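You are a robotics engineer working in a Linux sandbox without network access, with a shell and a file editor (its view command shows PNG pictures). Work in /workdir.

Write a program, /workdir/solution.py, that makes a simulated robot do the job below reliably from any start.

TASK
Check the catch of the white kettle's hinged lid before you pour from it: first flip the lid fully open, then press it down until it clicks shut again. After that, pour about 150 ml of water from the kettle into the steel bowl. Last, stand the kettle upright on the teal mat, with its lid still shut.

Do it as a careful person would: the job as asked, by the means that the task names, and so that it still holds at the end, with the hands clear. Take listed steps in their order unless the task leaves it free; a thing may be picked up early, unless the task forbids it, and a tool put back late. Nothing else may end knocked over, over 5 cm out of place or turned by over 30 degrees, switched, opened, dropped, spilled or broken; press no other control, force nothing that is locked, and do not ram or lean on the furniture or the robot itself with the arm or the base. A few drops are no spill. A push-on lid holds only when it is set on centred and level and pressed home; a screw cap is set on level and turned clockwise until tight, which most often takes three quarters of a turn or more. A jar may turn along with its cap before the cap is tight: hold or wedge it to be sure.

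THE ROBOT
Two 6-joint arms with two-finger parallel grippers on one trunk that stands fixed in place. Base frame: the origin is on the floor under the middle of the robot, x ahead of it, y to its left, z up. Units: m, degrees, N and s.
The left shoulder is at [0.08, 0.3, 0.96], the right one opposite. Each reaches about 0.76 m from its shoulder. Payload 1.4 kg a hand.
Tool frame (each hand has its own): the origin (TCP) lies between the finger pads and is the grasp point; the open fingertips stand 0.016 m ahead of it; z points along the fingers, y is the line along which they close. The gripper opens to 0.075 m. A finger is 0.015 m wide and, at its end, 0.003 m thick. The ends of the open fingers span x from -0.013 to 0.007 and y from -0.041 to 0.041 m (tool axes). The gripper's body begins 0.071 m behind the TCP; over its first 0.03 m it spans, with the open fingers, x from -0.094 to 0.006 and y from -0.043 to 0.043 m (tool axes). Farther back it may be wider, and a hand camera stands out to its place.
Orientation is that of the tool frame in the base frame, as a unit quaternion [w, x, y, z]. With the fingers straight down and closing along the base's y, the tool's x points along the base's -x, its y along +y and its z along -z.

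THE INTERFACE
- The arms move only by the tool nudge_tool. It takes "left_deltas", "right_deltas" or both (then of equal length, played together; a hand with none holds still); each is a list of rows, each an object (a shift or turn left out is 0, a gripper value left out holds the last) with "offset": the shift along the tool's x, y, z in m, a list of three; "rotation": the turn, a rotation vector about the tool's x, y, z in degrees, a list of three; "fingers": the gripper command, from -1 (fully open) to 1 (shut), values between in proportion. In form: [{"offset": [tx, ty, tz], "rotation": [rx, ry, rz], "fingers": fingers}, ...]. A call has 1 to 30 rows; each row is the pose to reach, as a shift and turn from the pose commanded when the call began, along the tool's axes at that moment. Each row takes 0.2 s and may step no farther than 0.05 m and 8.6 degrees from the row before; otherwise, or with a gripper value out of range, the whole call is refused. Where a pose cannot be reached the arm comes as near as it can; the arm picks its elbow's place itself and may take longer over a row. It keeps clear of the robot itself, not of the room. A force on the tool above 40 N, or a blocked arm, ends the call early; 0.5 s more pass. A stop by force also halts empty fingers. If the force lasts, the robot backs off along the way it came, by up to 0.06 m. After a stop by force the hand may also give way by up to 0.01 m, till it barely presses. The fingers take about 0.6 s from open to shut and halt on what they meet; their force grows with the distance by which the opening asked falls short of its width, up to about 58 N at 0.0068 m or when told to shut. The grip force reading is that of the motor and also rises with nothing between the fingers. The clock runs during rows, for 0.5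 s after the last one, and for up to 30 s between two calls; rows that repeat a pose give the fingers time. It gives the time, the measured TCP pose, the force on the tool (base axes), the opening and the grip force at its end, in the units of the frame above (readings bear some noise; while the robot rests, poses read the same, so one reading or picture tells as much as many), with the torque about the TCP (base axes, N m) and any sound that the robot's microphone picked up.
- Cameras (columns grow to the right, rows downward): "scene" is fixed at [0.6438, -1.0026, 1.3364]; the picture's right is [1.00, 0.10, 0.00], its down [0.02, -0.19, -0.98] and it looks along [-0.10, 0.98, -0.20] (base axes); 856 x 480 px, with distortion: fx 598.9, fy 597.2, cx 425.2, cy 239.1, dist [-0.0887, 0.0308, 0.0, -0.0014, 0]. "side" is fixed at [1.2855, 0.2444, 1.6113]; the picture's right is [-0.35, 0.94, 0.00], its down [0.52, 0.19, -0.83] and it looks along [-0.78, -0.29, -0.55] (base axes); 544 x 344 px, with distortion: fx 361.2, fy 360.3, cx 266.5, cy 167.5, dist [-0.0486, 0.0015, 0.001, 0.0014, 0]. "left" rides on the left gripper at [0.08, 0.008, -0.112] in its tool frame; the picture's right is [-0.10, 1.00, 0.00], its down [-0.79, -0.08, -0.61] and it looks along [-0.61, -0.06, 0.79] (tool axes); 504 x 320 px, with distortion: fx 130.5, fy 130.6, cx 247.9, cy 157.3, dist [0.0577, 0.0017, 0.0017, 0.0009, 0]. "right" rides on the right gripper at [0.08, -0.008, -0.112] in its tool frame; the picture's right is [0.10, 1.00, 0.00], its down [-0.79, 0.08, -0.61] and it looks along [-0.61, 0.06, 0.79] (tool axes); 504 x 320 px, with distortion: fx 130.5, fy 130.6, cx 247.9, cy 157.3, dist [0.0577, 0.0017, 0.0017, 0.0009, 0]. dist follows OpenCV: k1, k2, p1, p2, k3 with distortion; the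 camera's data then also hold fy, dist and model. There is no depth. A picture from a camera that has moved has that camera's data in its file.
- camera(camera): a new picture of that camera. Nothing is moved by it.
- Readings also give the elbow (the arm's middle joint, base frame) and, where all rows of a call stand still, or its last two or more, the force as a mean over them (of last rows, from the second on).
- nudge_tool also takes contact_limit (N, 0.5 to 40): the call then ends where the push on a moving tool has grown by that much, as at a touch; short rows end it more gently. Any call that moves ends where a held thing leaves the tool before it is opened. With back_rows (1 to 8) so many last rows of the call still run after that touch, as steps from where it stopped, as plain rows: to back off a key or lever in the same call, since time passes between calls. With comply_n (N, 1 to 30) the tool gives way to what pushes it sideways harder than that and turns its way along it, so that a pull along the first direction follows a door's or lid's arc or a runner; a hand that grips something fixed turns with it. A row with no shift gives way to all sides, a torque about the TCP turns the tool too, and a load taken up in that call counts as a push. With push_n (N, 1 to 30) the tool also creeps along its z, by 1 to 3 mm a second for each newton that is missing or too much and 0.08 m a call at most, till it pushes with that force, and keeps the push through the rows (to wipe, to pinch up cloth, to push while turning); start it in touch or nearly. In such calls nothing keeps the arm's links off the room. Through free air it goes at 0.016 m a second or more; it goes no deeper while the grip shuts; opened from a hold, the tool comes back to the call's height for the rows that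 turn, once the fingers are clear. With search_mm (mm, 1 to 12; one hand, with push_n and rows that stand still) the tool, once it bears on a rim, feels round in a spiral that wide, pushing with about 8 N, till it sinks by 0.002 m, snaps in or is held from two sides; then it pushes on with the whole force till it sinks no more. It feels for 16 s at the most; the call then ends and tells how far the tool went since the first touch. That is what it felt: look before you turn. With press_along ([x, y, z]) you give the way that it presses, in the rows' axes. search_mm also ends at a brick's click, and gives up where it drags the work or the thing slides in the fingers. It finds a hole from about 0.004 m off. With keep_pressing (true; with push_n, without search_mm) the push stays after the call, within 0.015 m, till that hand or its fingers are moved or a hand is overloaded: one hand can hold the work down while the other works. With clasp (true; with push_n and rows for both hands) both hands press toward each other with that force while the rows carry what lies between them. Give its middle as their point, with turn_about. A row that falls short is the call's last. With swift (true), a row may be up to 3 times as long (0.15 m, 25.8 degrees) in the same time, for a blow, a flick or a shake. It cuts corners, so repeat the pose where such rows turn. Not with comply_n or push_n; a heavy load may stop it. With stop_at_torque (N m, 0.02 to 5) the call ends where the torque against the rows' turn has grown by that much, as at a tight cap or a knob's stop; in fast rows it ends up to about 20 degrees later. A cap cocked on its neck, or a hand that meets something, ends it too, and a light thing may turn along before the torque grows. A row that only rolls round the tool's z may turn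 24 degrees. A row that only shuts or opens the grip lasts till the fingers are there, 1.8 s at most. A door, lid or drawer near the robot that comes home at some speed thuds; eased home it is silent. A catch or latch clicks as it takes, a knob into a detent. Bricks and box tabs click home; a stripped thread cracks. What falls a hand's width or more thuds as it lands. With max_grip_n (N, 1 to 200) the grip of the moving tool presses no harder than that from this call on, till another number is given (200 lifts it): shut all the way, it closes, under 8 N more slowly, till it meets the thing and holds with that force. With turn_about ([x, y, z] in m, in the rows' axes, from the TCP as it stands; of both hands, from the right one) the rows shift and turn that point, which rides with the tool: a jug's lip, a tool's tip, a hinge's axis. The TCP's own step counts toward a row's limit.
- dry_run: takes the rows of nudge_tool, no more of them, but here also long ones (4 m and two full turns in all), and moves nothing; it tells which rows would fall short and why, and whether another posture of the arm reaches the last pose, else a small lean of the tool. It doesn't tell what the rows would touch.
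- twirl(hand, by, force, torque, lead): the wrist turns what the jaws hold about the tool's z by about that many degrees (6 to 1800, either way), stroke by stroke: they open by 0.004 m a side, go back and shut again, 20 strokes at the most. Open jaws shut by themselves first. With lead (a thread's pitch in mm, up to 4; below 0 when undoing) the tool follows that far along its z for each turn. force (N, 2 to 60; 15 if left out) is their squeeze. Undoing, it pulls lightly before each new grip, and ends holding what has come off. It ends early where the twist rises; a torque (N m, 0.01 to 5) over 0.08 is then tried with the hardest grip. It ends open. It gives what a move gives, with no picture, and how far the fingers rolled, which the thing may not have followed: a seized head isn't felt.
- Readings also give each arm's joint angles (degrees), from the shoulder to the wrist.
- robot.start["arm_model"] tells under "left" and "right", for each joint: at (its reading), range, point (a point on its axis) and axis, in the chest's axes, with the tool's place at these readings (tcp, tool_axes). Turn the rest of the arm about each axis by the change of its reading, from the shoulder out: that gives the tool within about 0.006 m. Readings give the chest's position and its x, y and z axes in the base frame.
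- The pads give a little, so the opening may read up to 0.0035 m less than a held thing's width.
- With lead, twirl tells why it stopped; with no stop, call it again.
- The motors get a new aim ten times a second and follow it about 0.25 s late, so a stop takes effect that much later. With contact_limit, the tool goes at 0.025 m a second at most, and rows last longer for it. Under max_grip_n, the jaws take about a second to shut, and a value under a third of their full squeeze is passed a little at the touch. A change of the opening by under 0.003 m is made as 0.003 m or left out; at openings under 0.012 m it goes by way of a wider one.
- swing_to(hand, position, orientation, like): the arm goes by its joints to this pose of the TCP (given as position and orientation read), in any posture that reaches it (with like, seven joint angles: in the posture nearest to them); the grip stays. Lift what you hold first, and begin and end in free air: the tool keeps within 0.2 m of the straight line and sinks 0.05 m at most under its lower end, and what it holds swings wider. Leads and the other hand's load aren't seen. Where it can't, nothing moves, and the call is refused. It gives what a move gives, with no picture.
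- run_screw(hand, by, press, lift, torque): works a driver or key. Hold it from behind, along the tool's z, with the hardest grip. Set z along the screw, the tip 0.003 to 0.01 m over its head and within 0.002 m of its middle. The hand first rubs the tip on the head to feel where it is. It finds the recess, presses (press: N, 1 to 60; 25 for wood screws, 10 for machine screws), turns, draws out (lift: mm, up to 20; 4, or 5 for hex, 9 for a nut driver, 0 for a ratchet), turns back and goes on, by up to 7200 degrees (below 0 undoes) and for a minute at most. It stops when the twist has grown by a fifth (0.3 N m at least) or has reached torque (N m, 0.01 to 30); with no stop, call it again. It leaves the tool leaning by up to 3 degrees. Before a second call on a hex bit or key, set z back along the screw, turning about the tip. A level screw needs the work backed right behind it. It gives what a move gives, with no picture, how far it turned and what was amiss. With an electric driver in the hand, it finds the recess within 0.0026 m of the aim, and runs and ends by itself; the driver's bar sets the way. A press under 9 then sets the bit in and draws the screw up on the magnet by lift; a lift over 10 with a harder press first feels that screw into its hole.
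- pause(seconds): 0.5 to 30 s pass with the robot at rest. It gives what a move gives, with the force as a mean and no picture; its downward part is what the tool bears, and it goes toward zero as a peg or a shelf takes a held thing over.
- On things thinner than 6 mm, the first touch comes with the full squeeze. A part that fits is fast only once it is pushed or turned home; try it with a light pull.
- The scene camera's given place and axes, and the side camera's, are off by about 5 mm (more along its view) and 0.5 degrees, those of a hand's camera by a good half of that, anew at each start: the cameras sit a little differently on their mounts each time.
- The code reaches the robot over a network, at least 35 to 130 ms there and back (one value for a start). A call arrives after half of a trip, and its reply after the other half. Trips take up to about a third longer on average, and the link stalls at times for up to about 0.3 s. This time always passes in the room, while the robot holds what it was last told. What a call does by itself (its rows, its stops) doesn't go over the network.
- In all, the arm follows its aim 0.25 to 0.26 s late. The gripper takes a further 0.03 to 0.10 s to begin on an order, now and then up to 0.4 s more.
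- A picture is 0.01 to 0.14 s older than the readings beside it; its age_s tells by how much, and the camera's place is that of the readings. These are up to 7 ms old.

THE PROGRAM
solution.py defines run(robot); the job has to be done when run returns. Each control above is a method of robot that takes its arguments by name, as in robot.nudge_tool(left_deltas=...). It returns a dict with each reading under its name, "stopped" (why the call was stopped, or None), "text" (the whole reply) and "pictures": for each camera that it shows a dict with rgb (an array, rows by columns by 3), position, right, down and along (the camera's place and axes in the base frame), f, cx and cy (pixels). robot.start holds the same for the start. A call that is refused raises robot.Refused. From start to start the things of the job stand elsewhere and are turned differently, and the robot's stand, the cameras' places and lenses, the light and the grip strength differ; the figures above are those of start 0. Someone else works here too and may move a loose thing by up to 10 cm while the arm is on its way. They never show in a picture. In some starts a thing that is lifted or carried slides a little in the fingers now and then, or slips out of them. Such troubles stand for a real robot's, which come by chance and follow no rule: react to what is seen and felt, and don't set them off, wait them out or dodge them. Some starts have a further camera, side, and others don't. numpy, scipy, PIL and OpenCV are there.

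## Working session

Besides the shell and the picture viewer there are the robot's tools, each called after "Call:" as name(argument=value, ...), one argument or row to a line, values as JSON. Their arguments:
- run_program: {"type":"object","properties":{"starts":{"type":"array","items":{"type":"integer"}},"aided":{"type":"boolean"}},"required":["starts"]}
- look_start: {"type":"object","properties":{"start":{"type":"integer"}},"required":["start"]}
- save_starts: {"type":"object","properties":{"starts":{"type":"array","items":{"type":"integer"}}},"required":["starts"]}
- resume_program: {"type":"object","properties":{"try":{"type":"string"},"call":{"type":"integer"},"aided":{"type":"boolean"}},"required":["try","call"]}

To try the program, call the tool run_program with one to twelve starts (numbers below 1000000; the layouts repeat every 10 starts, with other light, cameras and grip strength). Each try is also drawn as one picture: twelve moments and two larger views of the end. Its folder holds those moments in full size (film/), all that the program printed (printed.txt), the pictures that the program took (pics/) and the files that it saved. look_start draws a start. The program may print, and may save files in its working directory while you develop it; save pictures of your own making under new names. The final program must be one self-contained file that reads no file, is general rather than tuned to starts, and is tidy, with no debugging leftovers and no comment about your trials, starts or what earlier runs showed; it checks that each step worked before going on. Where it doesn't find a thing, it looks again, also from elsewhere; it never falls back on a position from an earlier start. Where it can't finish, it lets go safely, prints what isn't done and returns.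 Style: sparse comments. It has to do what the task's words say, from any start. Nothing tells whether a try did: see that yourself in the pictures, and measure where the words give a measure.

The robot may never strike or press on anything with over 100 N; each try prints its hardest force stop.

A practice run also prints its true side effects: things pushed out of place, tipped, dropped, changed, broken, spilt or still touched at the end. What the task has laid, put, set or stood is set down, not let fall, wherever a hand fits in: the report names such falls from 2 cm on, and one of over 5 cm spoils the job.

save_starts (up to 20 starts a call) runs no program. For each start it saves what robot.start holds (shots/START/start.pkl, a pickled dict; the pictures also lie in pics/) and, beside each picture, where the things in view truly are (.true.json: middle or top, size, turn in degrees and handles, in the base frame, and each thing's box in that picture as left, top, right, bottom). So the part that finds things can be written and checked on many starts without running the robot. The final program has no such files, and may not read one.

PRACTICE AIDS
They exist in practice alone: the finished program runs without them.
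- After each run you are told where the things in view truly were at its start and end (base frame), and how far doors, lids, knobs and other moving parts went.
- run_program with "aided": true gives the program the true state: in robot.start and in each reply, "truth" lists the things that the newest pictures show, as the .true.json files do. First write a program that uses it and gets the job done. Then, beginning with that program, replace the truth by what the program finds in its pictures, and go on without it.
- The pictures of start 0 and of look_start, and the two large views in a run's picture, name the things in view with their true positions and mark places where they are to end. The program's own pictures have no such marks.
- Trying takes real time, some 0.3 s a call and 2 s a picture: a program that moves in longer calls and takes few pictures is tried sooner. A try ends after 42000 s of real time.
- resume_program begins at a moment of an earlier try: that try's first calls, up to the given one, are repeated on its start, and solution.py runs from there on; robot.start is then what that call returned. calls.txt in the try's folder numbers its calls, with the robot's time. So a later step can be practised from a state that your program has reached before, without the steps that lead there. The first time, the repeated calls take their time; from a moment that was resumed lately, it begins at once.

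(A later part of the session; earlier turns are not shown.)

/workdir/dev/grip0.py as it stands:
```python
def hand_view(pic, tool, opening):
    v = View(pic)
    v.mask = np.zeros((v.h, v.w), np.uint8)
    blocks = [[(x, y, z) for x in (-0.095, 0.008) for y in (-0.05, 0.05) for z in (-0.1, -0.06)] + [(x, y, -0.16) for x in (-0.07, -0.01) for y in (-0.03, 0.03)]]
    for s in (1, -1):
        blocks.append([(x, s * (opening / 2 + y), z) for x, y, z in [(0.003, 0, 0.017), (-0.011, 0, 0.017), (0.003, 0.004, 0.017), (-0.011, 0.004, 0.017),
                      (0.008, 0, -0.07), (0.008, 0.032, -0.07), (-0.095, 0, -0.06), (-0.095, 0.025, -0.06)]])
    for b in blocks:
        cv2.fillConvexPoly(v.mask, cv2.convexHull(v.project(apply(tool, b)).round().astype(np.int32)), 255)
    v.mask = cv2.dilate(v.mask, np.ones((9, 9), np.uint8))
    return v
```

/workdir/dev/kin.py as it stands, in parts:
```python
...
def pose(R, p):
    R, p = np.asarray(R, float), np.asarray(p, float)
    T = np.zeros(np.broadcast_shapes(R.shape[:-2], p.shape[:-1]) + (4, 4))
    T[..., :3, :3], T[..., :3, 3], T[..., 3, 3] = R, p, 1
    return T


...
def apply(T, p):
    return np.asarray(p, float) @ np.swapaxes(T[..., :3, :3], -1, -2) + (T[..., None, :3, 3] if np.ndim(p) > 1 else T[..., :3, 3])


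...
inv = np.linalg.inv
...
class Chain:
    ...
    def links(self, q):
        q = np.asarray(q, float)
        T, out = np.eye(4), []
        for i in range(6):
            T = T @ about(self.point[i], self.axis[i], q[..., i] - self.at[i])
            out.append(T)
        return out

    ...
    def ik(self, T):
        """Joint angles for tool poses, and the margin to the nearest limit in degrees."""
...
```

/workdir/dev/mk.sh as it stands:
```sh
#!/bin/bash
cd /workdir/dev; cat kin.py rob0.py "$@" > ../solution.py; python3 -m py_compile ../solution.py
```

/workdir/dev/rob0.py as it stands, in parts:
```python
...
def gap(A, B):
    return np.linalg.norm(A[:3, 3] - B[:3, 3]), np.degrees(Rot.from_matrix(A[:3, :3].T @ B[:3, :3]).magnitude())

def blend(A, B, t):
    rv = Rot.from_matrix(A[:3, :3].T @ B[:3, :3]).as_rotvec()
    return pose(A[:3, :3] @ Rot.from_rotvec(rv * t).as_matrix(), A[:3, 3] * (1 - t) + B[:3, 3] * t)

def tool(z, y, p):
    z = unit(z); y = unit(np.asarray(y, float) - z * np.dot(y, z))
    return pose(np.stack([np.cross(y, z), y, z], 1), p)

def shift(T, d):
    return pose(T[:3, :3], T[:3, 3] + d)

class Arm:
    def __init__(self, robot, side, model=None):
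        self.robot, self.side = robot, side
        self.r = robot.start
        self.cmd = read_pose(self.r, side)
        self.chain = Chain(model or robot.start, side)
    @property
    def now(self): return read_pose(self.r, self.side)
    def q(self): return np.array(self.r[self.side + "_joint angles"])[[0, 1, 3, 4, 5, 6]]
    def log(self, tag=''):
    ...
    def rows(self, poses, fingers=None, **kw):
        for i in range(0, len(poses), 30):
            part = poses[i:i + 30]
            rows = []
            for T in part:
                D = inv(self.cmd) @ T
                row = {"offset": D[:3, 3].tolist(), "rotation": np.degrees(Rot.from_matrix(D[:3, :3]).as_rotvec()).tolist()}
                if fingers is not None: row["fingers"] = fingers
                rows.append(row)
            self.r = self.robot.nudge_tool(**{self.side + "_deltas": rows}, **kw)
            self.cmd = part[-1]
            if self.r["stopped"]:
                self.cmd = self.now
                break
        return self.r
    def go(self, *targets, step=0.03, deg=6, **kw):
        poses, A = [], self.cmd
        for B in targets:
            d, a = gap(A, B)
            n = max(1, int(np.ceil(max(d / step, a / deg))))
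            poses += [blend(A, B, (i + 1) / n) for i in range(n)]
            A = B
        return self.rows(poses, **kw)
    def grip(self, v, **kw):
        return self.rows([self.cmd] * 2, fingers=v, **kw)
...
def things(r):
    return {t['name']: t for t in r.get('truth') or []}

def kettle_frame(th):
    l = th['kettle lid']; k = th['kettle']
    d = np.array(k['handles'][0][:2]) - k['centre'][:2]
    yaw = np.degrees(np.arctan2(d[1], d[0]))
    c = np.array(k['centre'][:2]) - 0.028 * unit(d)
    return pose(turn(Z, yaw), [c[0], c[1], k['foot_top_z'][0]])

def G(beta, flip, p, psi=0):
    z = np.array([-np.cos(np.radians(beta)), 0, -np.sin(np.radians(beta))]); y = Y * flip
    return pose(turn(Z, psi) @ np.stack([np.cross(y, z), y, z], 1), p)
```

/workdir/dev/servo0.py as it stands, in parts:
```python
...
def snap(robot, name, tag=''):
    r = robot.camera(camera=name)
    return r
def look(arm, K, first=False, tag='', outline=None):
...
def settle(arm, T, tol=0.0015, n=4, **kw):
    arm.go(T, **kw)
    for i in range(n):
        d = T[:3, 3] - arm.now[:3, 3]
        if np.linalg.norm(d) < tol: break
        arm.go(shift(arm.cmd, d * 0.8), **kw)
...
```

View /workdir/tmp/a.png

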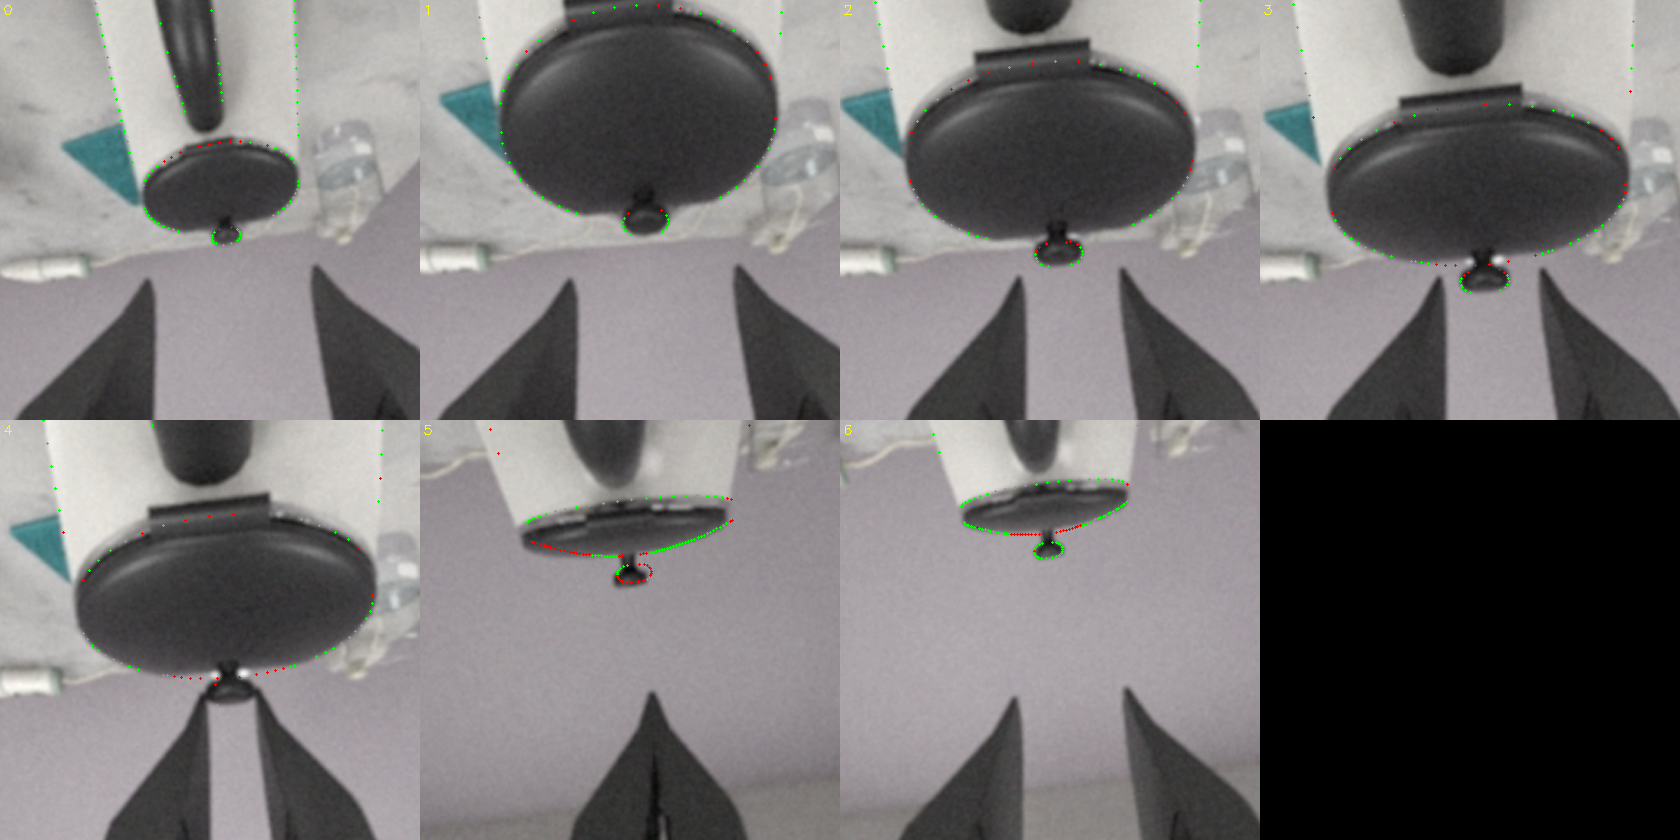

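```bash
cd /workdir/dev; cat >> servo0.py <<'EOF'
def torques(arm):
    q = arm.q(); links = arm.chain.links(q); p = arm.now[:3, 3]
    F, M = np.array(arm.r[arm.side + '_wrist_force']), np.array(arm.r[arm.side + '_moment'])
    J = []
    for i in range(6):
        a = links[i][:3, :3] @ arm.chain.axis[i]; o = apply(links[i], arm.chain.point[i])
        J.append(np.r_[np.cross(a, p - o), a])
    J = np.array(J)
    return J @ np.r_[F, M], J
def jlog(arm, tag, pic=True):
    arm.r = arm.robot.pause(seconds=0.6)
    tau, J = torques(arm)
    dq = arm.q() - arm.chain.ik(arm.cmd)[0]
    s = ''
    if pic:
        th = things(snap(arm.robot, 'scene'))
        if 'kettle lid' in th: s = f"lid {th['kettle lid']['now']} {th['kettle lid']['centre']}"
        if 'kettle' in th: s += f" tilt {th['kettle']['tilt']} foot {th['kettle']['foot_top_z'][0]}"
    f = lambda v, n: np.array2string(np.asarray(v), precision=n, floatmode='fixed', suppress_small=True)
    print(f"{tag:8s} dp {f((arm.now[:3,3]-arm.cmd[:3,3])*1000,0)} dq {f(dq,1)} tau {f(tau,2)} Jz {f(J[[1,2,3,4,5],2],2)} F {arm.r[arm.side+'_wrist_force']} gap {arm.r[arm.side+'_finger_gap']} {s}")
EOF
cat > e4.py <<'EOF'
def run(robot):
    K = kettle_frame(things(robot.start))
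    L = Arm(robot, 'left')
    L.go(tool([0.7,0,-0.7], Y, [0.27,0.45,1.15]), K @ G(45, -1, [0.08, 0, 0.30]))
    K = look(L, K, True)
    at = G(45, -1, [-0.016, 0, 0.2205]) @ pose(np.eye(3), [0.002, 0, -0.008])
    settle(L, K @ shift(at, [0, 0, 0.03]), fingers=-0.2); K = look(L, K)
    settle(L, K @ shift(at, [0, 0, 0.01])); K = look(L, K)
    settle(L, K @ at); K = look(L, K)
    L.grip(1); L.log('gripped'); look(L, K)
    jlog(L, 'grip')
    C = L.cmd
    for h in range(6, 61, 6):
        L.go(shift(C, [h*0.0002, 0, h / 1000]), step=0.003)
        if L.r['stopped']: print(L.r['stopped']); break
        jlog(L, f'h={h}')
    L.go(C, step=0.005); L.grip(-0.2)
EOF
./mk.sh cam.py fit.py kmodel.py grip0.py servo0.py e4.py
```

```text
(no output)
```

Call:
run_program(
  starts=[2,22,32],
  aided=true,
)

```text
start 2: the program ran to its end; ended at 44 s after 51 calls; force stops 0; side effects: none; picture: runs/005_start2/film.png
truly, at the start (base frame, m): kettle lid middle [0.484, 0.241, 1.099], turned to -0.0 degrees (shut 0.0, open 82.0); kettle middle [0.456, 0.24, 0.998], turned -177.0 degrees; steel mixing bowl middle [0.546, -0.155, 0.962], turned -142.0 degrees; silicone mat middle [0.713, 0.143, 0.903], turned 102.0 degrees; silicone spatula middle [0.468, -0.481, 0.906], turned -90.0 degrees; cream jar lid middle [0.665, -0.5, 0.949], turned -80.0 degrees; cream jar middle [0.665, -0.5, 0.926], turned -80.0 degrees; cream jar lid middle [0.645, -0.625, 0.949], turned -60.0 degrees
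truly, at the end (base frame, m): kettle lid middle [0.528, 0.248, 1.099], turned to -0.0 degrees (shut 0.0, open 82.0); kettle middle [0.5, 0.247, 0.998], turned -176.0 degrees; steel mixing bowl middle [0.546, -0.155, 0.962], turned -142.0 degrees; silicone mat middle [0.713, 0.143, 0.903], turned 102.0 degrees; silicone spatula middle [0.468, -0.481, 0.906], turned -90.0 degrees; medium glass beaker middle [0.701, 0.321, 0.947], turned -102.0 degrees; rinsing beaker middle [0.724, 0.448, 0.963], turned -82.0 degrees; cream jar lid middle [0.665, -0.5, 0.949], turned -80.0 degrees; cream jar middle [0.665, -0.5, 0.926], turned -80.0 degrees; cream jar lid middle [0.645, -0.625, 0.949], turned -60.0 degrees
truly, parts that move: kettle lid turns from 0 (shut) to 82 (open) degrees: -0 at the start, -0 to 0.2 on the way, -0 at the end
0.0606  0.9964] tool in K [-0.0089  0.0045  0.2239] z [-0.6953  0.0168 -0.7185]
grip     dp [ 1. -2. -5.] dq [-0.0  0.5  0.3 -0.2 -0.9  0.1] tau [ 0.36 -0.25 -0.08  0.04 -0.01 -0.02] Jz [-0.42 -0.37 -0.15  0.01  0.00] F [-0.8, -0.9, 0.2] gap 0.0226 lid 0.0 [0.483, 0.243, 1.099] tilt 0 foot 0.899
h=6      dp [  1.  -3. -11.] dq [ 0.1  0.2  1.7 -0.8 -0.9  0.3] tau [-0.13  0.64  1.39  1.03  0.06 -0.03] Jz [-0.42 -0.37 -0.14  0.01  0.00] F [-3.4, 0.7, -3.3] gap 0.0226 lid 0.0 [0.483, 0.242, 1.099] tilt 0 foot 0.899
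h=12     dp [ -2.  -4. -16.] dq [ 0.1  0.8  1.3  0.6 -0.9  0.5] tau [-0.15  1.42  2.02  1.28 -0.06  0.02] Jz [-0.42 -0.36 -0.14  0.01  0.00] F [-3.3, 0.8, -5.1] gap 0.0226 lid 0.1 [0.482, 0.242, 1.1] tilt 1 foot 0.899
h=18     dp [ -4.  -3. -22.] dq [ 0.2  1.0  1.7  1.5 -1.0  0.7] tau [-0.44  1.34  2.01  1.35  0.07  0.03] Jz [-0.41 -0.35 -0.13  0.01  0.00] F [-3.7, 1.4, -5.2] gap 0.0226 lid 0.1 [0.48, 0.242, 1.1] tilt 1 foot 0.899
h=24     dp [ -8.  -3. -26.] dq [ 0.2  0.8  2.4  2.1 -1.0  0.8] tau [ 0.18  3.58  3.98  2.18 -0.22  0.07] Jz [-0.41 -0.35 -0.13  0.01  0.00] F [-4.4, 0.1, -10.9] gap 0.0226 lid 0.1 [0.478, 0.242, 1.101] tilt 2 foot 0.898
h=30     dp [-10.  -3. -31.] dq [ 0.1  1.3  2.4  3.4 -1.1  0.9] tau [-0.26  3.85  4.24  2.38 -0.05  0.04] Jz [-0.41 -0.34 -0.12  0.01  0.00] F [-4.9, 1.1, -11.9] gap 0.0226 lid 0.1 [0.476, 0.242, 1.102] tilt 2 foot 0.897
h=36     dp [-13.  -4. -37.] dq [ 0.3  1.6  2.6  4.3 -1.2  1.1] tau [-0.03  4.58  4.75  2.59 -0.20  0.07] Jz [-0.41 -0.33 -0.12  0.01  0.00] F [-5.3, 0.7, -14.0] gap 0.0226 lid 0.1 [0.475, 0.242, 1.102] tilt 3 foot 0.897
h=42     dp [-15.  -4. -41.] dq [ 0.2  2.1  2.4  5.5 -1.2  1.0] tau [ 0.26  4.64  4.78  2.77 -0.32  0.09] Jz [-0.41 -0.32 -0.11  0.01  0.00] F [-6.1, 0.1, -14.4] gap 0.0226 lid 0.2 [0.474, 0.242, 1.103] tilt 3 foot 0.896
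h=48     dp [-16.  -4. -43.] dq [ 0.3  1.8  3.1  5.6 -1.1  0.8] tau [-0.04  5.29  5.10  2.94 -0.22  0.05] Jz [-0.41 -0.31 -0.11  0.01  0.00] F [-5.8, 0.8, -15.8] gap 0.0226 lid 0.2 [0.475, 0.243, 1.106] tilt 7 foot 0.892
h=54     dp [-14.  -3. -45.] dq [ 0.2  1.4  4.6  4.6 -1.1  0.5] tau [-0.15  5.18  4.79  2.82 -0.13  0.02] Jz [-0.41 -0.30 -0.11  0.01  0.00] F [-5.7, 1.0, -15.6] gap 0.0226 lid 0.2 [0.48, 0.243, 1.109] tilt 11 foot 0.886
h=60     dp [-14.  -4. -44.] dq [ 0.4  0.1  7.0  3.5 -1.1  0.5] tau [ 0.05  4.40  3.56  2.01 -0.19  0.00] Jz [-0.41 -0.28 -0.11  0.01  0.00] F [-3.5, 0.4, -12.7] gap 0.0226 lid 0.2 [0.482, 0.243, 1.116] tilt 12 foot 0.892

start 22: the simulator could not run this start; take another

start 32: the program ran to its end; ended at 44 s after 53 calls; force stops 0; side effects: none; picture: runs/005_start32/film.png
truly, at the start (base frame, m): kettle lid middle [0.484, 0.241, 1.099], turned to -0.0 degrees (shut 0.0, open 82.0); kettle middle [0.456, 0.24, 0.998], turned -177.0 degrees; steel mixing bowl middle [0.546, -0.155, 0.962], turned -142.0 degrees; silicone mat middle [0.713, 0.143, 0.903], turned 102.0 degrees; silicone spatula middle [0.468, -0.481, 0.906], turned -90.0 degrees; kettle switch middle [0.427, 0.336, 0.922], turned to -0.0 degrees (shut 0.0, open 14.0); cream jar lid middle [0.665, -0.5, 0.949], turned -80.0 degrees; cream jar lid middle [0.645, -0.625, 0.949], turned -60.0 degrees
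truly, at the end (base frame, m): kettle lid middle [0.537, 0.249, 1.099], turned to -0.0 degrees (shut 0.0, open 82.0); kettle middle [0.509, 0.244, 0.998], turned -169.0 degrees; steel mixing bowl middle [0.546, -0.155, 0.962], turned -142.0 degrees; silicone mat middle [0.714, 0.143, 0.903], turned 102.0 degrees; kettle switch middle [0.467, 0.335, 0.922], turned to 0.0 degrees (shut 0.0, open 14.0); silicone spatula middle [0.468, -0.481, 0.906], turned -90.0 degrees; medium glass beaker middle [0.701, 0.321, 0.947], turned -102.0 degrees; rinsing beaker middle [0.724, 0.448, 0.963], turned -82.0 degrees; cream jar lid middle [0.665, -0.5, 0.949], turned -80.0 degrees; cream jar lid middle [0.645, -0.625, 0.949], turned -60.0 degrees
truly, parts that move: kettle lid turns from 0 (shut) to 82 (open) degrees: -0 at the start, -0 to 0.1 on the way, -0 at the end; kettle switch turns from 0 (shut) to 14 (open) degrees: -0 at the start, -0 to -0 on the way, 0 at the end
0362  0.0618  0.9974] tool in K [-0.009   0.0018  0.2236] z [-0.6969  0.0012 -0.7172]
grip     dp [ 2. -3. -6.] dq [ 0.2  0.5  0.6 -0.5 -0.0  0.2] tau [-0.02 -0.22  0.13  0.22  0.11 -0.04] Jz [-0.42 -0.37 -0.14  0.01  0.00] F [-1.4, 0.1, -0.3] gap 0.0226 lid 0.0 [0.483, 0.242, 1.099] tilt 0 foot 0.9
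h=6      dp [  1.  -3. -12.] dq [ 0.3  0.8  0.9  0.0 -0.2  0.2] tau [ 0.41  0.81  1.65  1.27 -0.15  0.04] Jz [-0.42 -0.36 -0.14  0.01  0.00] F [-4.3, -0.5, -3.9] gap 0.0226 lid 0.0 [0.484, 0.241, 1.099] tilt 0 foot 0.9
h=12     dp [ -0.  -3. -18.] dq [ 0.2  0.9  1.6  0.2 -0.2  0.4] tau [ 0.07  1.24  1.77  1.11 -0.10  0.07] Jz [-0.42 -0.35 -0.13  0.01  0.00] F [-3.3, 0.2, -4.8] gap 0.0226 lid 0.0 [0.483, 0.241, 1.099] tilt 0 foot 0.9
h=18     dp [ -2.  -3. -23.] dq [ 0.2  1.5  1.4  1.3 -0.4  0.5] tau [ 0.24  1.01  1.92  1.47 -0.13  0.10] Jz [-0.42 -0.35 -0.13  0.01  0.00] F [-5.1, -0.1, -5.0] gap 0.0226 lid 0.1 [0.482, 0.241, 1.099] tilt 0 foot 0.899
h=24     dp [ -5.  -3. -28.] dq [ 0.3  1.5  1.9  2.1 -0.6  0.5] tau [ 0.44  1.78  2.46  1.68 -0.26  0.11] Jz [-0.42 -0.34 -0.12  0.01  0.00] F [-5.0, -0.5, -6.7] gap 0.0226 lid 0.1 [0.48, 0.241, 1.1] tilt 1 foot 0.899
h=30     dp [ -7.  -3. -33.] dq [ 0.2  2.0  2.0  3.1 -0.7  0.6] tau [-0.12  4.28  4.37  2.39 -0.06  0.06] Jz [-0.42 -0.33 -0.12  0.01  0.00] F [-5.0, 0.7, -12.9] gap 0.0226 lid 0.1 [0.479, 0.241, 1.1] tilt 1 foot 0.898
h=36     dp [ -9.  -3. -39.] dq [ 0.2  2.6  1.6  4.5 -0.8  0.6] tau [ 0.05  4.61  4.52  2.50 -0.16  0.04] Jz [-0.42 -0.32 -0.11  0.01  0.00] F [-5.4, 0.5, -13.9] gap 0.0226 lid 0.1 [0.478, 0.241, 1.101] tilt 2 foot 0.898
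h=42     dp [-11.  -3. -41.] dq [ 0.2  3.0  1.3  5.4 -0.8  0.5] tau [ 0.31  5.14  4.62  2.47 -0.27  0.08] Jz [-0.42 -0.30 -0.11  0.01  0.00] F [-4.9, -0.2, -14.9] gap 0.0226 lid 0.1 [0.479, 0.241, 1.103] tilt 4 foot 0.895
h=48     dp [ -9.  -3. -42.] dq [ 0.3  2.5  2.5  4.5 -0.8  0.4] tau [ 0.56  5.15  4.37  2.34 -0.38  0.09] Jz [-0.42 -0.30 -0.11  0.01  0.00] F [-4.7, -0.7, -15.0] gap 0.0226 lid 0.1 [0.483, 0.241, 1.108] tilt 7 foot 0.893
h=54     dp [  2.  -5. -36.] dq [ 0.2  2.1  3.2  1.4 -0.7  0.3] tau [ 0.19  3.74  2.15  0.42 -0.19  0.17] Jz [-0.43 -0.28 -0.12  0.01  0.00] F [0.4, -0.6, -10.0] gap 0.0226 lid 0.1 [0.497, 0.24, 1.118] tilt 13 foot 0.893
h=60     dp [  3.  -5. -40.] dq [ 0.2  2.1  3.7  0.3 -0.7  0.2] tau [-0.12  2.81  1.29 -0.24 -0.06  0.12] Jz [-0.43 -0.28 -0.12  0.01  0.00] F [1.9, 0.0, -7.3] gap 0.0226 lid 0.1 [0.5, 0.239, 1.119] tilt 13 foot 0.893
```

```bash
cd /workdir/dev; cat >> servo0.py <<'EOF'
def both(A, TA, B, TB, n, **kw):
    args = {}
    for arm, T in ((A, TA), (B, TB)):
        rows = []
        for i in range(n):
            D = inv(arm.cmd) @ blend(arm.cmd, T, (i + 1) / n)
            rows.append({"offset": D[:3, 3].tolist(), "rotation": np.degrees(Rot.from_matrix(D[:3, :3]).as_rotvec()).tolist()})
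        args[arm.side + '_deltas'] = rows
    r = A.robot.nudge_tool(**args, **kw)
    for arm, T in ((A, TA), (B, TB)):
        arm.r = r; arm.cmd = arm.now if r['stopped'] else T
    ex = [l for l in r['text'].split('\n') if l and not l.startswith(('left', 'right', 'time_s', 'chest'))]
    if ex: print('      >>', ex)
    return r
def off(x, y, z): return pose(np.eye(3), [x, y, z])
def take_handle(R, K, g):
    R.go(K @ shift(g @ off(0, 0, -0.11), [0, 0, 0.05]))
    K = look(R, K, True)
    settle(R, K @ g @ off(0, 0, -0.08), tol=0.003); K = look(R, K)
    settle(R, K @ g @ off(0, 0, -0.03), fingers=-0.3); K = look(R, K)
    settle(R, K @ g); K = look(R, K)
    R.grip(1); R.log('handle'); return look(R, K)
def take_knob(L, K, psi, beta=45):
    at = G(beta, -1, [-0.016, 0, 0.2205], psi) @ off(0.002, 0, -0.008)
    L.go(K @ shift(at @ off(0, 0, -0.06), [0, 0, 0.04]))
    K = look(L, K, True)
    settle(L, K @ shift(at, [0, 0, 0.03]), fingers=-0.2); K = look(L, K)
    settle(L, K @ shift(at, [0, 0, 0.01])); K = look(L, K)
    settle(L, K @ at); K = look(L, K)
    L.grip(1); L.log('gripped'); return look(L, K)
EOF
cat > e5.py <<'EOF'
def run(robot):
    K = kettle_frame(things(robot.start))
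    L = Arm(robot, 'left'); R = Arm(robot, 'right')
    R.go(tool([0.7,0.2,-0.7], Y, [0.27,-0.4,1.17]))
    L.go(tool([0.7,-0.2,-0.7], Y, [0.27,0.28,1.17]))
    g = G(20, -1, [0.124, 0, 0.125], -25) @ off(0, 0, 0.027)
    print(R.chain.ik(K @ g))
    KR = take_handle(R, K, g)
    KL = take_knob(L, K, -105)
    jlog(L, 'L'); jlog(R, 'R', False)
    CL, CR = L.cmd, R.cmd
    for h in range(10, 121, 10):
        both(L, shift(CL, [h*0.0002, 0, h / 1000]), R, shift(CR, [0, 0, -h * 0.0004]), 3)
        jlog(L, f'L h={h}'); jlog(R, 'R', False)
        if L.r['stopped']: break
        if things(snap(robot, 'side'))['kettle lid']['now'] > 5: break
    look(L, KL); look(R, KR)
    L.grip(-0.2); jlog(L, 'open'); L.r = robot.pause(seconds=2); jlog(L, 'later')
EOF
./mk.sh cam.py fit.py kmodel.py grip0.py servo0.py e5.py
```

```text
(no output)
```

Call:
run_program(
  starts=[4],
  aided=true,
)

```text
start 4: the program ran to its end; ended at 89 s after 114 calls; force stops 1, the hardest at 47 N; side effects: kettle is still touched; picture: runs/006_start4/film.png
truly, at the start (base frame, m): kettle lid middle [0.493, 0.021, 1.099], turned to -0.0 degrees (shut 0.0, open 82.0); kettle middle [0.484, -0.006, 0.998], turned -109.0 degrees; steel mixing bowl middle [0.51, -0.353, 0.962], turned 2.0 degrees; silicone mat middle [0.7, -0.058, 0.903], turned -90.0 degrees; silicone spatula middle [0.468, -0.631, 0.906], turned -90.0 degrees; kettle switch middle [0.384, 0.004, 0.922], turned to -0.0 degrees (shut 0.0, open 14.0); rinsing beaker middle [0.724, 0.248, 0.963], turned -82.0 degrees; medium glass beaker middle [0.701, 0.121, 0.947], turned -102.0 degrees
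truly, at the end (base frame, m): kettle lid middle [0.536, 0.003, 1.099], turned to -0.0 degrees (shut 0.0, open 82.0); kettle middle [0.518, -0.018, 0.998], turned -129.0 degrees; steel mixing bowl middle [0.51, -0.353, 0.962], turned 2.0 degrees; silicone mat middle [0.704, -0.06, 0.903], turned -91.0 degrees; kettle switch middle [0.427, 0.023, 0.922], turned to 0.0 degrees (shut 0.0, open 14.0); medium glass beaker middle [0.701, 0.121, 0.947], turned -102.0 degrees; rinsing beaker middle [0.724, 0.248, 0.963], turned -82.0 degrees
truly, parts that move: kettle lid turns from 0 (shut) to 82 (open) degrees: -0 at the start, -0 to 0.1 on the way, -0 at the end; kettle switch turns from 0 (shut) to 14 (open) degrees: -0 at the start, -0 to -0 on the way, 0 at the end
0.00] F [-2.0, -2.0, 6.6] gap 0.019 
      >> ['stops so far: 1, the hardest at 47 N']
L h=90   dp [-146.  191. -162.] dq [-9.1 -3.6  0.4  3.5 -4.6 -3.7] tau [-0.25  0.09  0.07  0.06  0.11 -0.05] Jz [-0.49 -0.31 -0.13 -0.02  0.00] F [0.1, 0.5, -0.2] gap 0.0 lid -0.0 [0.535, 0.003, 1.099] tilt 0 foot 0.9
R        dp [ 4.  3. 49.] dq [-0.1 -4.2 -3.2  2.6 -0.8  0.0] tau [ 0.03 -2.83 -1.80 -0.41 -0.13  0.18] Jz [-0.46 -0.44 -0.21 -0.02  0.00] F [-2.9, -1.3, 7.4] gap 0.019 
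      >> ['stops so far: 1, the hardest at 47 N']
L h=100  dp [-148.  191. -172.] dq [-9.0 -3.1  0.2  3.1 -4.5 -3.6] tau [ 0.36 -0.07 -0.11 -0.15 -0.09 -0.05] Jz [-0.49 -0.30 -0.13 -0.02  0.00] F [0.2, -0.8, 0.3] gap 0.0 lid -0.0 [0.535, 0.003, 1.099] tilt 0 foot 0.9
R        dp [ 4.  3. 53.] dq [-0.1 -4.7 -3.5  3.1 -0.8  0.1] tau [ 0.02 -2.61 -1.66 -0.37 -0.11  0.16] Jz [-0.46 -0.44 -0.21 -0.02  0.00] F [-2.7, -1.2, 6.9] gap 0.019 
      >> ['stops so far: 1, the hardest at 47 N']
L h=110  dp [-150.  191. -182.] dq [-8.9 -2.5 -0.1  2.8 -4.4 -3.6] tau [ 0.38  0.30  0.18  0.07 -0.06 -0.01] Jz [-0.49 -0.30 -0.13 -0.02  0.00] F [-0.3, -0.7, -0.6] gap 0.0 lid -0.0 [0.535, 0.003, 1.099] tilt 0 foot 0.9
R        dp [ 5.  4. 57.] dq [-0.1 -5.1 -3.6  3.0 -0.9  0.3] tau [-0.32 -3.11 -1.61 -0.38 -0.12  0.22] Jz [-0.46 -0.44 -0.21 -0.02  0.00] F [-4.2, -2.8, 7.6] gap 0.019 
      >> ['stops so far: 1, the hardest at 47 N']
L h=120  dp [-152.  192. -191.] dq [-8.9 -2.0 -0.3  2.6 -4.4 -3.5] tau [ 0.04  1.10  0.53 -0.02  0.05 -0.05] Jz [-0.49 -0.30 -0.13 -0.02  0.00] F [1.2, -0.7, -1.7] gap 0.0 lid -0.0 [0.536, 0.003, 1.099] tilt 0 foot 0.9
R        dp [ 6.  5. 62.] dq [-0.1 -5.4 -3.7  2.9 -0.9  0.5] tau [-0.22 -2.81 -1.16 -0.19 -0.21  0.20] Jz [-0.46 -0.44 -0.21 -0.02  0.00] F [-4.8, -3.1, 6.8] gap 0.019 
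   look  0.31 115 K [0.5037 0.0186 0.8937] up [-0.0103  0.0559  0.9984] tool in K [-0.0241 -0.0039  0.2302] z [ 0.1626  0.6285 -0.7606]
   look  0.11 98 K [0.4969 0.0298 0.9076] up [ 0.0793 -0.0257  0.9965] tool in K [0.0911 0.0196 0.106 ] z [-0.9044  0.3692 -0.214 ]
open     dp [-153.  191. -192.] dq [-8.9 -2.2  0.0  2.4 -4.6 -3.4] tau [-0.11  0.58  0.26 -0.05  0.06 -0.02] Jz [-0.49 -0.30 -0.13 -0.02  0.00] F [0.8, -0.2, -0.9] gap 0.0445 lid -0.0 [0.536, 0.003, 1.099] tilt 0 foot 0.9
later    dp [-153.  191. -191.] dq [-8.9 -2.2  0.0  2.4 -4.6 -3.4] tau [ 0.08  0.87  0.41 -0.03  0.04 -0.04] Jz [-0.49 -0.30 -0.13 -0.02  0.00] F [0.8, -0.6, -1.5] gap 0.0445 lid -0.0 [0.536, 0.003, 1.099] tilt 0 foot 0.9
```

```bash
cd /workdir/dev; grep -v "kettle {" ../runs/006_start4/printed.txt | head -24 | cut -c1-330
```

```text
(array([ 21.5103,   1.1741, 121.6844, -11.2099,  67.988 ,  -8.4571]), np.float64(53.31561667483217))
   look  0.91 15 K [0.4961 0.016  0.894 ] up [-0.0021  0.0036  1.    ] tool in K [ 0.3367 -0.0976  0.0021] z [-0.4907  0.1418 -0.8597]
   look  0.46 142 K [0.4966 0.03   0.8958] up [ 0.0572 -0.0197  0.9982] tool in K [ 0.1816 -0.0221  0.1414] z [-0.8711  0.4024 -0.2816]
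   look  0.55 131 K [0.5004 0.0346 0.8989] up [ 0.0497 -0.0369  0.9981] tool in K [ 0.1302 -0.0024  0.1237] z [-0.8594  0.3976 -0.3215]
   look  0.71 112 K [0.4995 0.039  0.9031] up [ 0.0481 -0.0435  0.9979] tool in K [0.1048 0.0129 0.1134] z [-0.8542  0.4063 -0.3245]
handle     t=18.8 r p=[ 0.4785 -0.064   1.0121] dp=[-2.9643  5.0765 13.3967] dr=[-0.1 -2.7  2. ] F=[-2.2, -1.2, 0.5] M=[-0.4, -0.24, 0.02] gap=0.0207 gf=50.9 stop=None
      >> ['stops so far: 1, the hardest at 47 N']
      lid -0.0 [0.508, 0.018, 1.102] [[0.515, 0.032, 1.126]]
   look  0.23 93 K [0.4991 0.0307 0.9071] up [ 0.0495 -0.0228  0.9985] tool in K [0.095 0.013 0.106] z [-0.8901  0.3391 -0.3044]
   look  0.55 151 K [0.482  0.0375 0.8788] up [ 0.0956 -0.048   0.9943] tool in K [-0.0273 -0.0964  0.3013] z [ 0.1009  0.7529 -0.6504]
   look  0.35 148 K [0.4917 0.0337 0.8852] up [ 0.0759 -0.0173  0.997 ] tool in K [-0.0243 -0.0354  0.2371] z [ 0.1601  0.6683 -0.7264]
   look  0.29 141 K [0.4985 0.0271 0.8881] up [ 0.0533 -0.0025  0.9986] tool in K [-0.0276 -0.019   0.2298] z [ 0.1462  0.6824 -0.7162]
   look  0.24 143 K [0.499  0.0189 0.8872] up [0.0335 0.0319 0.9989] tool in K [-0.0484 -0.0176  0.2195] z [ 0.1103  0.6142 -0.7814]
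gripped    t=38.8 l p=[0.5022 0.0643 1.1038] dp=[-133.282   201.1632  -89.7329] dr=[3.  3.3 4.3] F=[-1.5, 2.9, 1.4] M=[0.13, 0.11, -0.01] gap=0.0 gf=35.3 stop=None
      >> ['stops so far: 1, the hardest at 47 N']
      lid 0.0 [0.535, -0.003, 1.101] [[0.545, 0.009, 1.125]]
   look  0.32 133 K [0.501  0.0163 0.8893] up [0.0111 0.0472 0.9988] tool in K [-0.0349 -0.0146  0.2165] z [ 0.1416  0.586  -0.7978]
L        dp [-133.  201.  -90.] dq [-10.1  -9.1   4.8   9.1  -3.1  -4.9] tau [-1.01 -0.75 -0.06  0.57  0.37 -0.15] Jz [-0.48 -0.30 -0.11 -0.01  0.00] F [-1.3, 3.1, 1.1] gap 0.0 lid 0.0 [0.535, -0.003, 1.101] tilt 2 foot 0.898
R        dp [ 3. -3. 13.] dq [-0.1 -1.3 -0.1 -0.7  1.1  0.3] tau [-0.51  0.05  0.71  0.45  0.20  0.11] Jz [-0.46 -0.44 -0.20 -0.02  0.00] F [-2.0, -1.8, -0.1] gap 0.0194 
      >> ['stops so far: 1, the hardest at 47 N']
L h=10   dp [-136.  202. -102.] dq [-10.0  -8.0   4.0   9.3  -3.0  -4.8] tau [-0.77 -0.02  0.80  1.49  0.29 -0.11] Jz [-0.48 -0.30 -0.11 -0.01  0.00] F [-4.8, 4.4, -2.0] gap 0.0 lid 0.0 [0.535, -0.003, 1.101] tilt 2 foot 0.898
R        dp [ 3. -3. 17.] dq [-0.1 -1.7 -0.7  0.2  1.1  0.4] tau [-0.56 -1.24 -0.80 -0.17  0.20  0.23] Jz [-0.46 -0.44 -0.20 -0.02  0.00] F [-1.0, -1.3, 3.2] gap 0.0194 
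      >> ['stops so far: 1, the hardest at 47 N']
L h=20   dp [-138.  203. -113.] dq [-10.0  -6.8   2.8   9.7  -3.0  -4.7] tau [-1.14 -0.06  0.65  1.27  0.45 -0.15] Jz [-0.48 -0.29 -0.11 -0.01  0.00] F [-3.7, 4.6, -1.6] gap 0.0 lid 0.1 [0.536, -0.003, 1.101] tilt 2 foot 0.898
```

View /workdir/runs/006_start4/film.png

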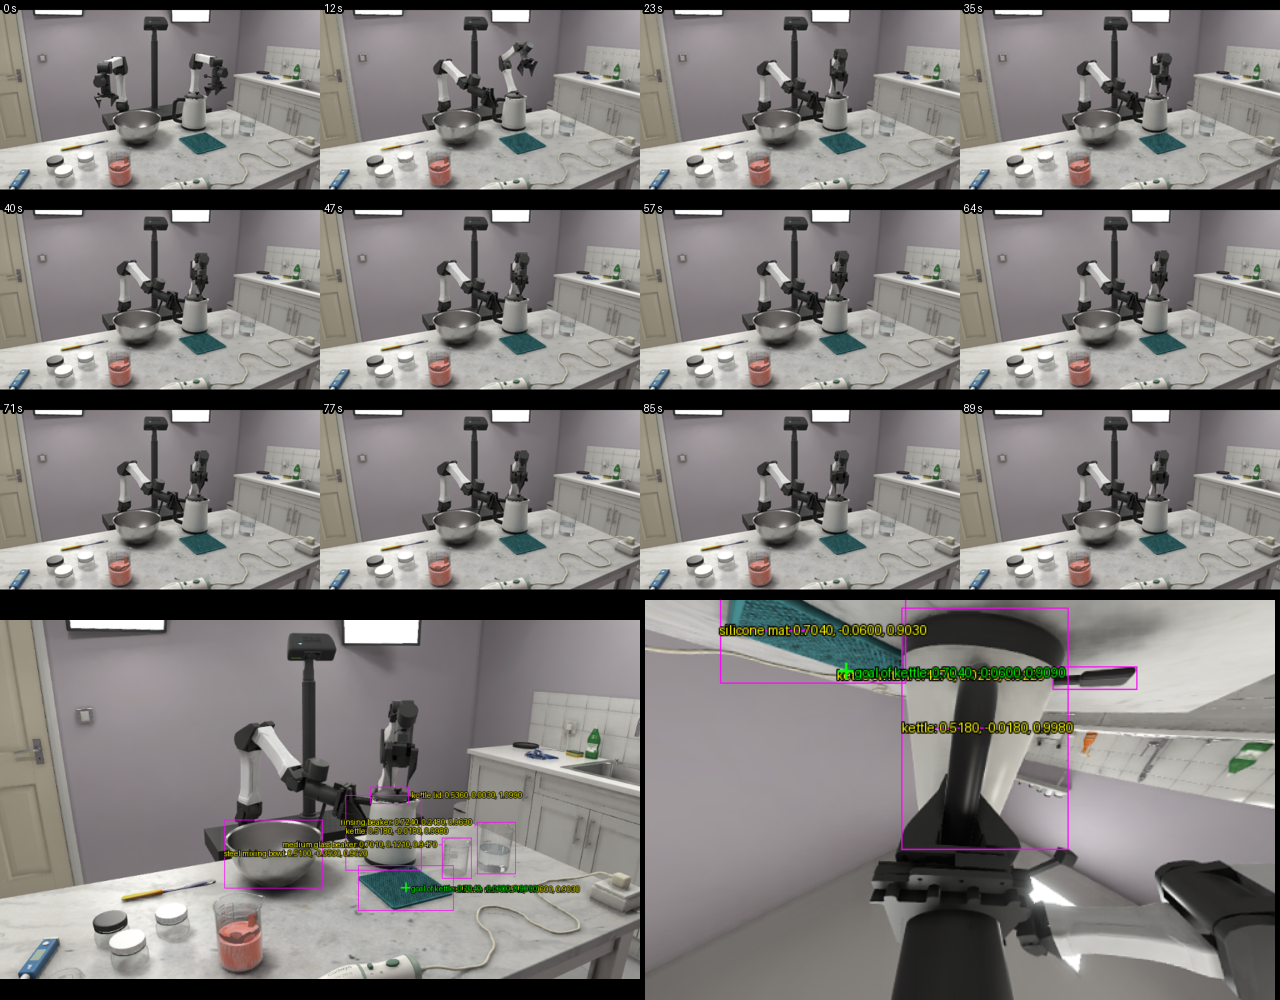

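```bash
cd /workdir/dev; python3 - <<'EOF'
s=open('rob0.py').read()
s=s.replace("""            self.cmd = part[-1]
""","""            self.cmd = part[-1]
            ex = [l for l in self.r['text'].split('\\n') if l and not l.startswith(('left_', 'right_', 'time_s', 'chest', 'left joints', 'right joints', 'stops so far'))]
            d, a = gap(self.cmd, self.now)
            if ex or d > 0.02 and VERB: print('      >>', self.side, round(self.r['time_s'], 1), ex, 'off', round(d, 3), round(a, 1), self.q())
""")
s=s.replace("""        ex = [l for l in r['text'].split('\\n') if l and not l.startswith(('left_', 'right_', 'time_s', 'chest', 'left joints', 'right joints'))]
        if ex: print('      >>', ex)
""","")
s=s.replace("class Arm:","VERB = True\nclass Arm:")
open('rob0.py','w').write(s)
EOF
cat > e6.py <<'EOF'
def run(robot):
    K = kettle_frame(things(robot.start))
    L = Arm(robot, 'left'); R = Arm(robot, 'right')
    R.go(tool([0.7,0.2,-0.7], Y, [0.27,-0.4,1.17])); R.log()
    L.go(tool([0.7,-0.2,-0.7], Y, [0.27,0.28,1.17])); L.log()
    g = G(20, -1, [0.124, 0, 0.125], -25) @ off(0, 0, 0.027)
    T = K @ shift(g @ off(0, 0, -0.11), [0, 0, 0.05])
    A = R.cmd
    for t in np.linspace(0.1, 1, 10):
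        B = blend(A, T, t); print(B[:3, 3], R.chain.ik(B))
        R.go(B); R.log()
        if R.r['stopped']: break
EOF
./mk.sh cam.py fit.py kmodel.py grip0.py servo0.py e6.py; head -8 ../runs/006_start4/calls.txt; cd ../runs/006_start4; ls pics | head -12
```

```text
1 1.0 s nudge_tool
2 3.1 s nudge_tool
3 5.9 s nudge_tool
4 6.0 s camera
5 8.4 s nudge_tool
6 9.1 s nudge_tool
7 9.9 s nudge_tool
8 10.7 s nudge_tool
000_left.json
000_left.png
000_right.json
000_right.png
000_scene.json
000_scene.png
000_side.json
000_side.png
005_right.json
005_right.png
010_right.json
010_right.png
```

Call:
run_program(
  starts=[4],
)

```text
start 4: the program crashed; ended at 0 s after 0 calls; force stops 0; side effects: none; picture: runs/007_start4/film.png
truly, at the start (base frame, m): kettle lid middle [0.493, 0.021, 1.099], turned to -0.0 degrees (shut 0.0, open 82.0); kettle middle [0.484, -0.006, 0.998], turned -109.0 degrees; steel mixing bowl middle [0.51, -0.353, 0.962], turned 2.0 degrees; silicone mat middle [0.7, -0.058, 0.903], turned -90.0 degrees; silicone spatula middle [0.468, -0.631, 0.906], turned -90.0 degrees; kettle switch middle [0.384, 0.004, 0.922], turned to -0.0 degrees (shut 0.0, open 14.0); rinsing beaker middle [0.724, 0.248, 0.963], turned -82.0 degrees; medium glass beaker middle [0.701, 0.121, 0.947], turned -102.0 degrees
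truly, at the end (base frame, m): kettle lid middle [0.493, 0.021, 1.099], turned to -0.0 degrees (shut 0.0, open 82.0); kettle middle [0.484, -0.006, 0.998], turned -109.0 degrees; steel mixing bowl middle [0.51, -0.353, 0.962], turned 2.0 degrees; silicone mat middle [0.7, -0.058, 0.903], turned -90.0 degrees; silicone spatula middle [0.468, -0.631, 0.906], turned -90.0 degrees; kettle switch middle [0.384, 0.004, 0.922], turned to -0.0 degrees (shut 0.0, open 14.0); rinsing beaker middle [0.724, 0.248, 0.963], turned -82.0 degrees; medium glass beaker middle [0.701, 0.121, 0.947], turned -102.0 degrees
truly, parts that move: kettle lid turns from 0 (shut) to 82 (open) degrees: -0 at the start, -0 to -0 on the way, -0 at the end; kettle switch turns from 0 (shut) to 14 (open) degrees: -0 at the start, -0 to -0 on the way, -0 at the end
Traceback (most recent call last):
  File "solution.py", line 480, in run
    K = kettle_frame(things(robot.start))
  File "solution.py", line 172, in kettle_frame
    l = th['kettle lid']; k = th['kettle']
        ~~^^^^^^^^^^^^^^
KeyError: 'kettle lid'
```

Call:
run_program(
  starts=[4],
  aided=true,
)

```text
start 4: the program ran to its end; ended at 10 s after 11 calls; force stops 1, the hardest at 40 N; side effects: none; picture: runs/008_start4/film.png
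truly, at the start (base frame, m): kettle lid middle [0.493, 0.021, 1.099], turned to -0.0 degrees (shut 0.0, open 82.0); kettle middle [0.484, -0.006, 0.998], turned -109.0 degrees; steel mixing bowl middle [0.51, -0.353, 0.962], turned 2.0 degrees; silicone mat middle [0.7, -0.058, 0.903], turned -90.0 degrees; silicone spatula middle [0.468, -0.631, 0.906], turned -90.0 degrees; kettle switch middle [0.384, 0.004, 0.922], turned to -0.0 degrees (shut 0.0, open 14.0); rinsing beaker middle [0.724, 0.248, 0.963], turned -82.0 degrees; medium glass beaker middle [0.701, 0.121, 0.947], turned -102.0 degrees
truly, at the end (base frame, m): kettle lid middle [0.493, 0.021, 1.099], turned to -0.0 degrees (shut 0.0, open 82.0); kettle middle [0.484, -0.006, 0.998], turned -109.0 degrees; steel mixing bowl middle [0.51, -0.353, 0.962], turned 2.0 degrees; silicone mat middle [0.7, -0.058, 0.903], turned -90.0 degrees; kettle switch middle [0.384, 0.004, 0.922], turned to -0.0 degrees (shut 0.0, open 14.0); silicone spatula middle [0.468, -0.631, 0.906], turned -90.0 degrees
truly, parts that move: kettle lid turns from 0 (shut) to 82 (open) degrees: -0 at the start, -0 to -0 on the way, -0 at the end; kettle switch turns from 0 (shut) to 14 (open) degrees: -0 at the start, -0 to -0 on the way, -0 at the end
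6.8113]), np.float64(42.251318747596))
      >> right 7.8 [] off 0.211 40.6 [-17.2 -13.2 124.5  58.9  67.3 -32.4]
           t=7.8 r p=[ 0.276  -0.3225  0.9441] dp=[ -69.6351  -71.6679 -185.9326] dr=[-9.6 39.3 -4.2] F=[2.4, -2.7, 0.7] M=[-0.03, 0.01, 0.04] gap=0.0751 gf=0.1 stop=None
      lid -0.0 [0.493, 0.021, 1.099] [[0.498, 0.036, 1.122]]
      kettle {'centre': [0.484, -0.006, 0.998], 'yaw': -109.0, 'tilt': 0, 'foot_top_z': [0.9, 1.096], 'handles': [[0.452, -0.094, 1.013]]}
[ 0.3582 -0.226   1.1234] (array([ -1.5446, -27.9645, 112.3597,  38.0404,  56.6244, -14.7463]), np.float64(49.959630230584196))
      >> right 8.5 [] off 0.223 40.5 [-13.  -13.5 129.4  52.   65.  -30.2]
           t=8.5 r p=[ 0.2828 -0.2997  0.927 ] dp=[ -75.4409  -73.7292 -196.3714] dr=[-9.9 39.  -4.5] F=[0.5, -1.9, 0.6] M=[0.01, 0.05, 0.06] gap=0.0751 gf=0.2 stop=None
      lid -0.0 [0.493, 0.021, 1.099] [[0.498, 0.036, 1.122]]
      kettle {'centre': [0.484, -0.006, 0.998], 'yaw': -109.0, 'tilt': 0, 'foot_top_z': [0.9, 1.096], 'handles': [[0.452, -0.094, 1.013]]}
[ 0.3708 -0.2011  1.1167] (array([  3.4673, -26.7088, 115.4063,  30.4527,  57.785 , -13.4464]), np.float64(55.785038355150846))
      >> right 9.3 [] off 0.233 40.0 [ -9.1 -13.4 133.6  44.6  62.3 -28.4]
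           t=9.3 r p=[ 0.2903 -0.2776  0.9121] dp=[ -80.5468  -76.4905 -204.6101] dr=[-9.9 38.5 -4.6] F=[-1.2, -0.2, 2.0] M=[-0.06, 0.06, -0.05] gap=0.0751 gf=0.1 stop=None
      lid -0.0 [0.493, 0.021, 1.099] [[0.498, 0.036, 1.122]]
      kettle {'centre': [0.484, -0.006, 0.998], 'yaw': -109.0, 'tilt': 0, 'foot_top_z': [0.9, 1.096], 'handles': [[0.452, -0.094, 1.013]]}
[ 0.3835 -0.1762  1.11  ] (array([  7.8593, -24.5902, 117.81  ,  22.9873,  58.5532, -12.7969]), np.float64(56.55316414717139))
      >> right 10.3 ['stopped in row 1 (right hand): the force on the tool passed its limit at 40 N (the readings are from after the stop); the commanded pose is now the measured one'] off 0.245 41.4 [ -6.5 -12.6 136.6  39.5  60.9 -27.4]
           t=10.3 r p=[ 0.2925 -0.2628  0.8995] dp=[0. 0. 0.] dr=[0. 0. 0.] F=[-0.1, -0.6, -0.1] M=[0.01, 0.04, 0.0] gap=0.0751 gf=0.1 stop=stopped in row 1 (right hand): the force on the tool passed its limit at 40 N (the readings are from after the stop); the commanded pose is now the measured one
      lid -0.0 [0.493, 0.021, 1.099] [[0.498, 0.036, 1.122]]
      kettle {'centre': [0.484, -0.006, 0.998], 'yaw': -109.0, 'tilt': 0, 'foot_top_z': [0.9, 1.096], 'handles': [[0.452, -0.094, 1.013]]}
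```

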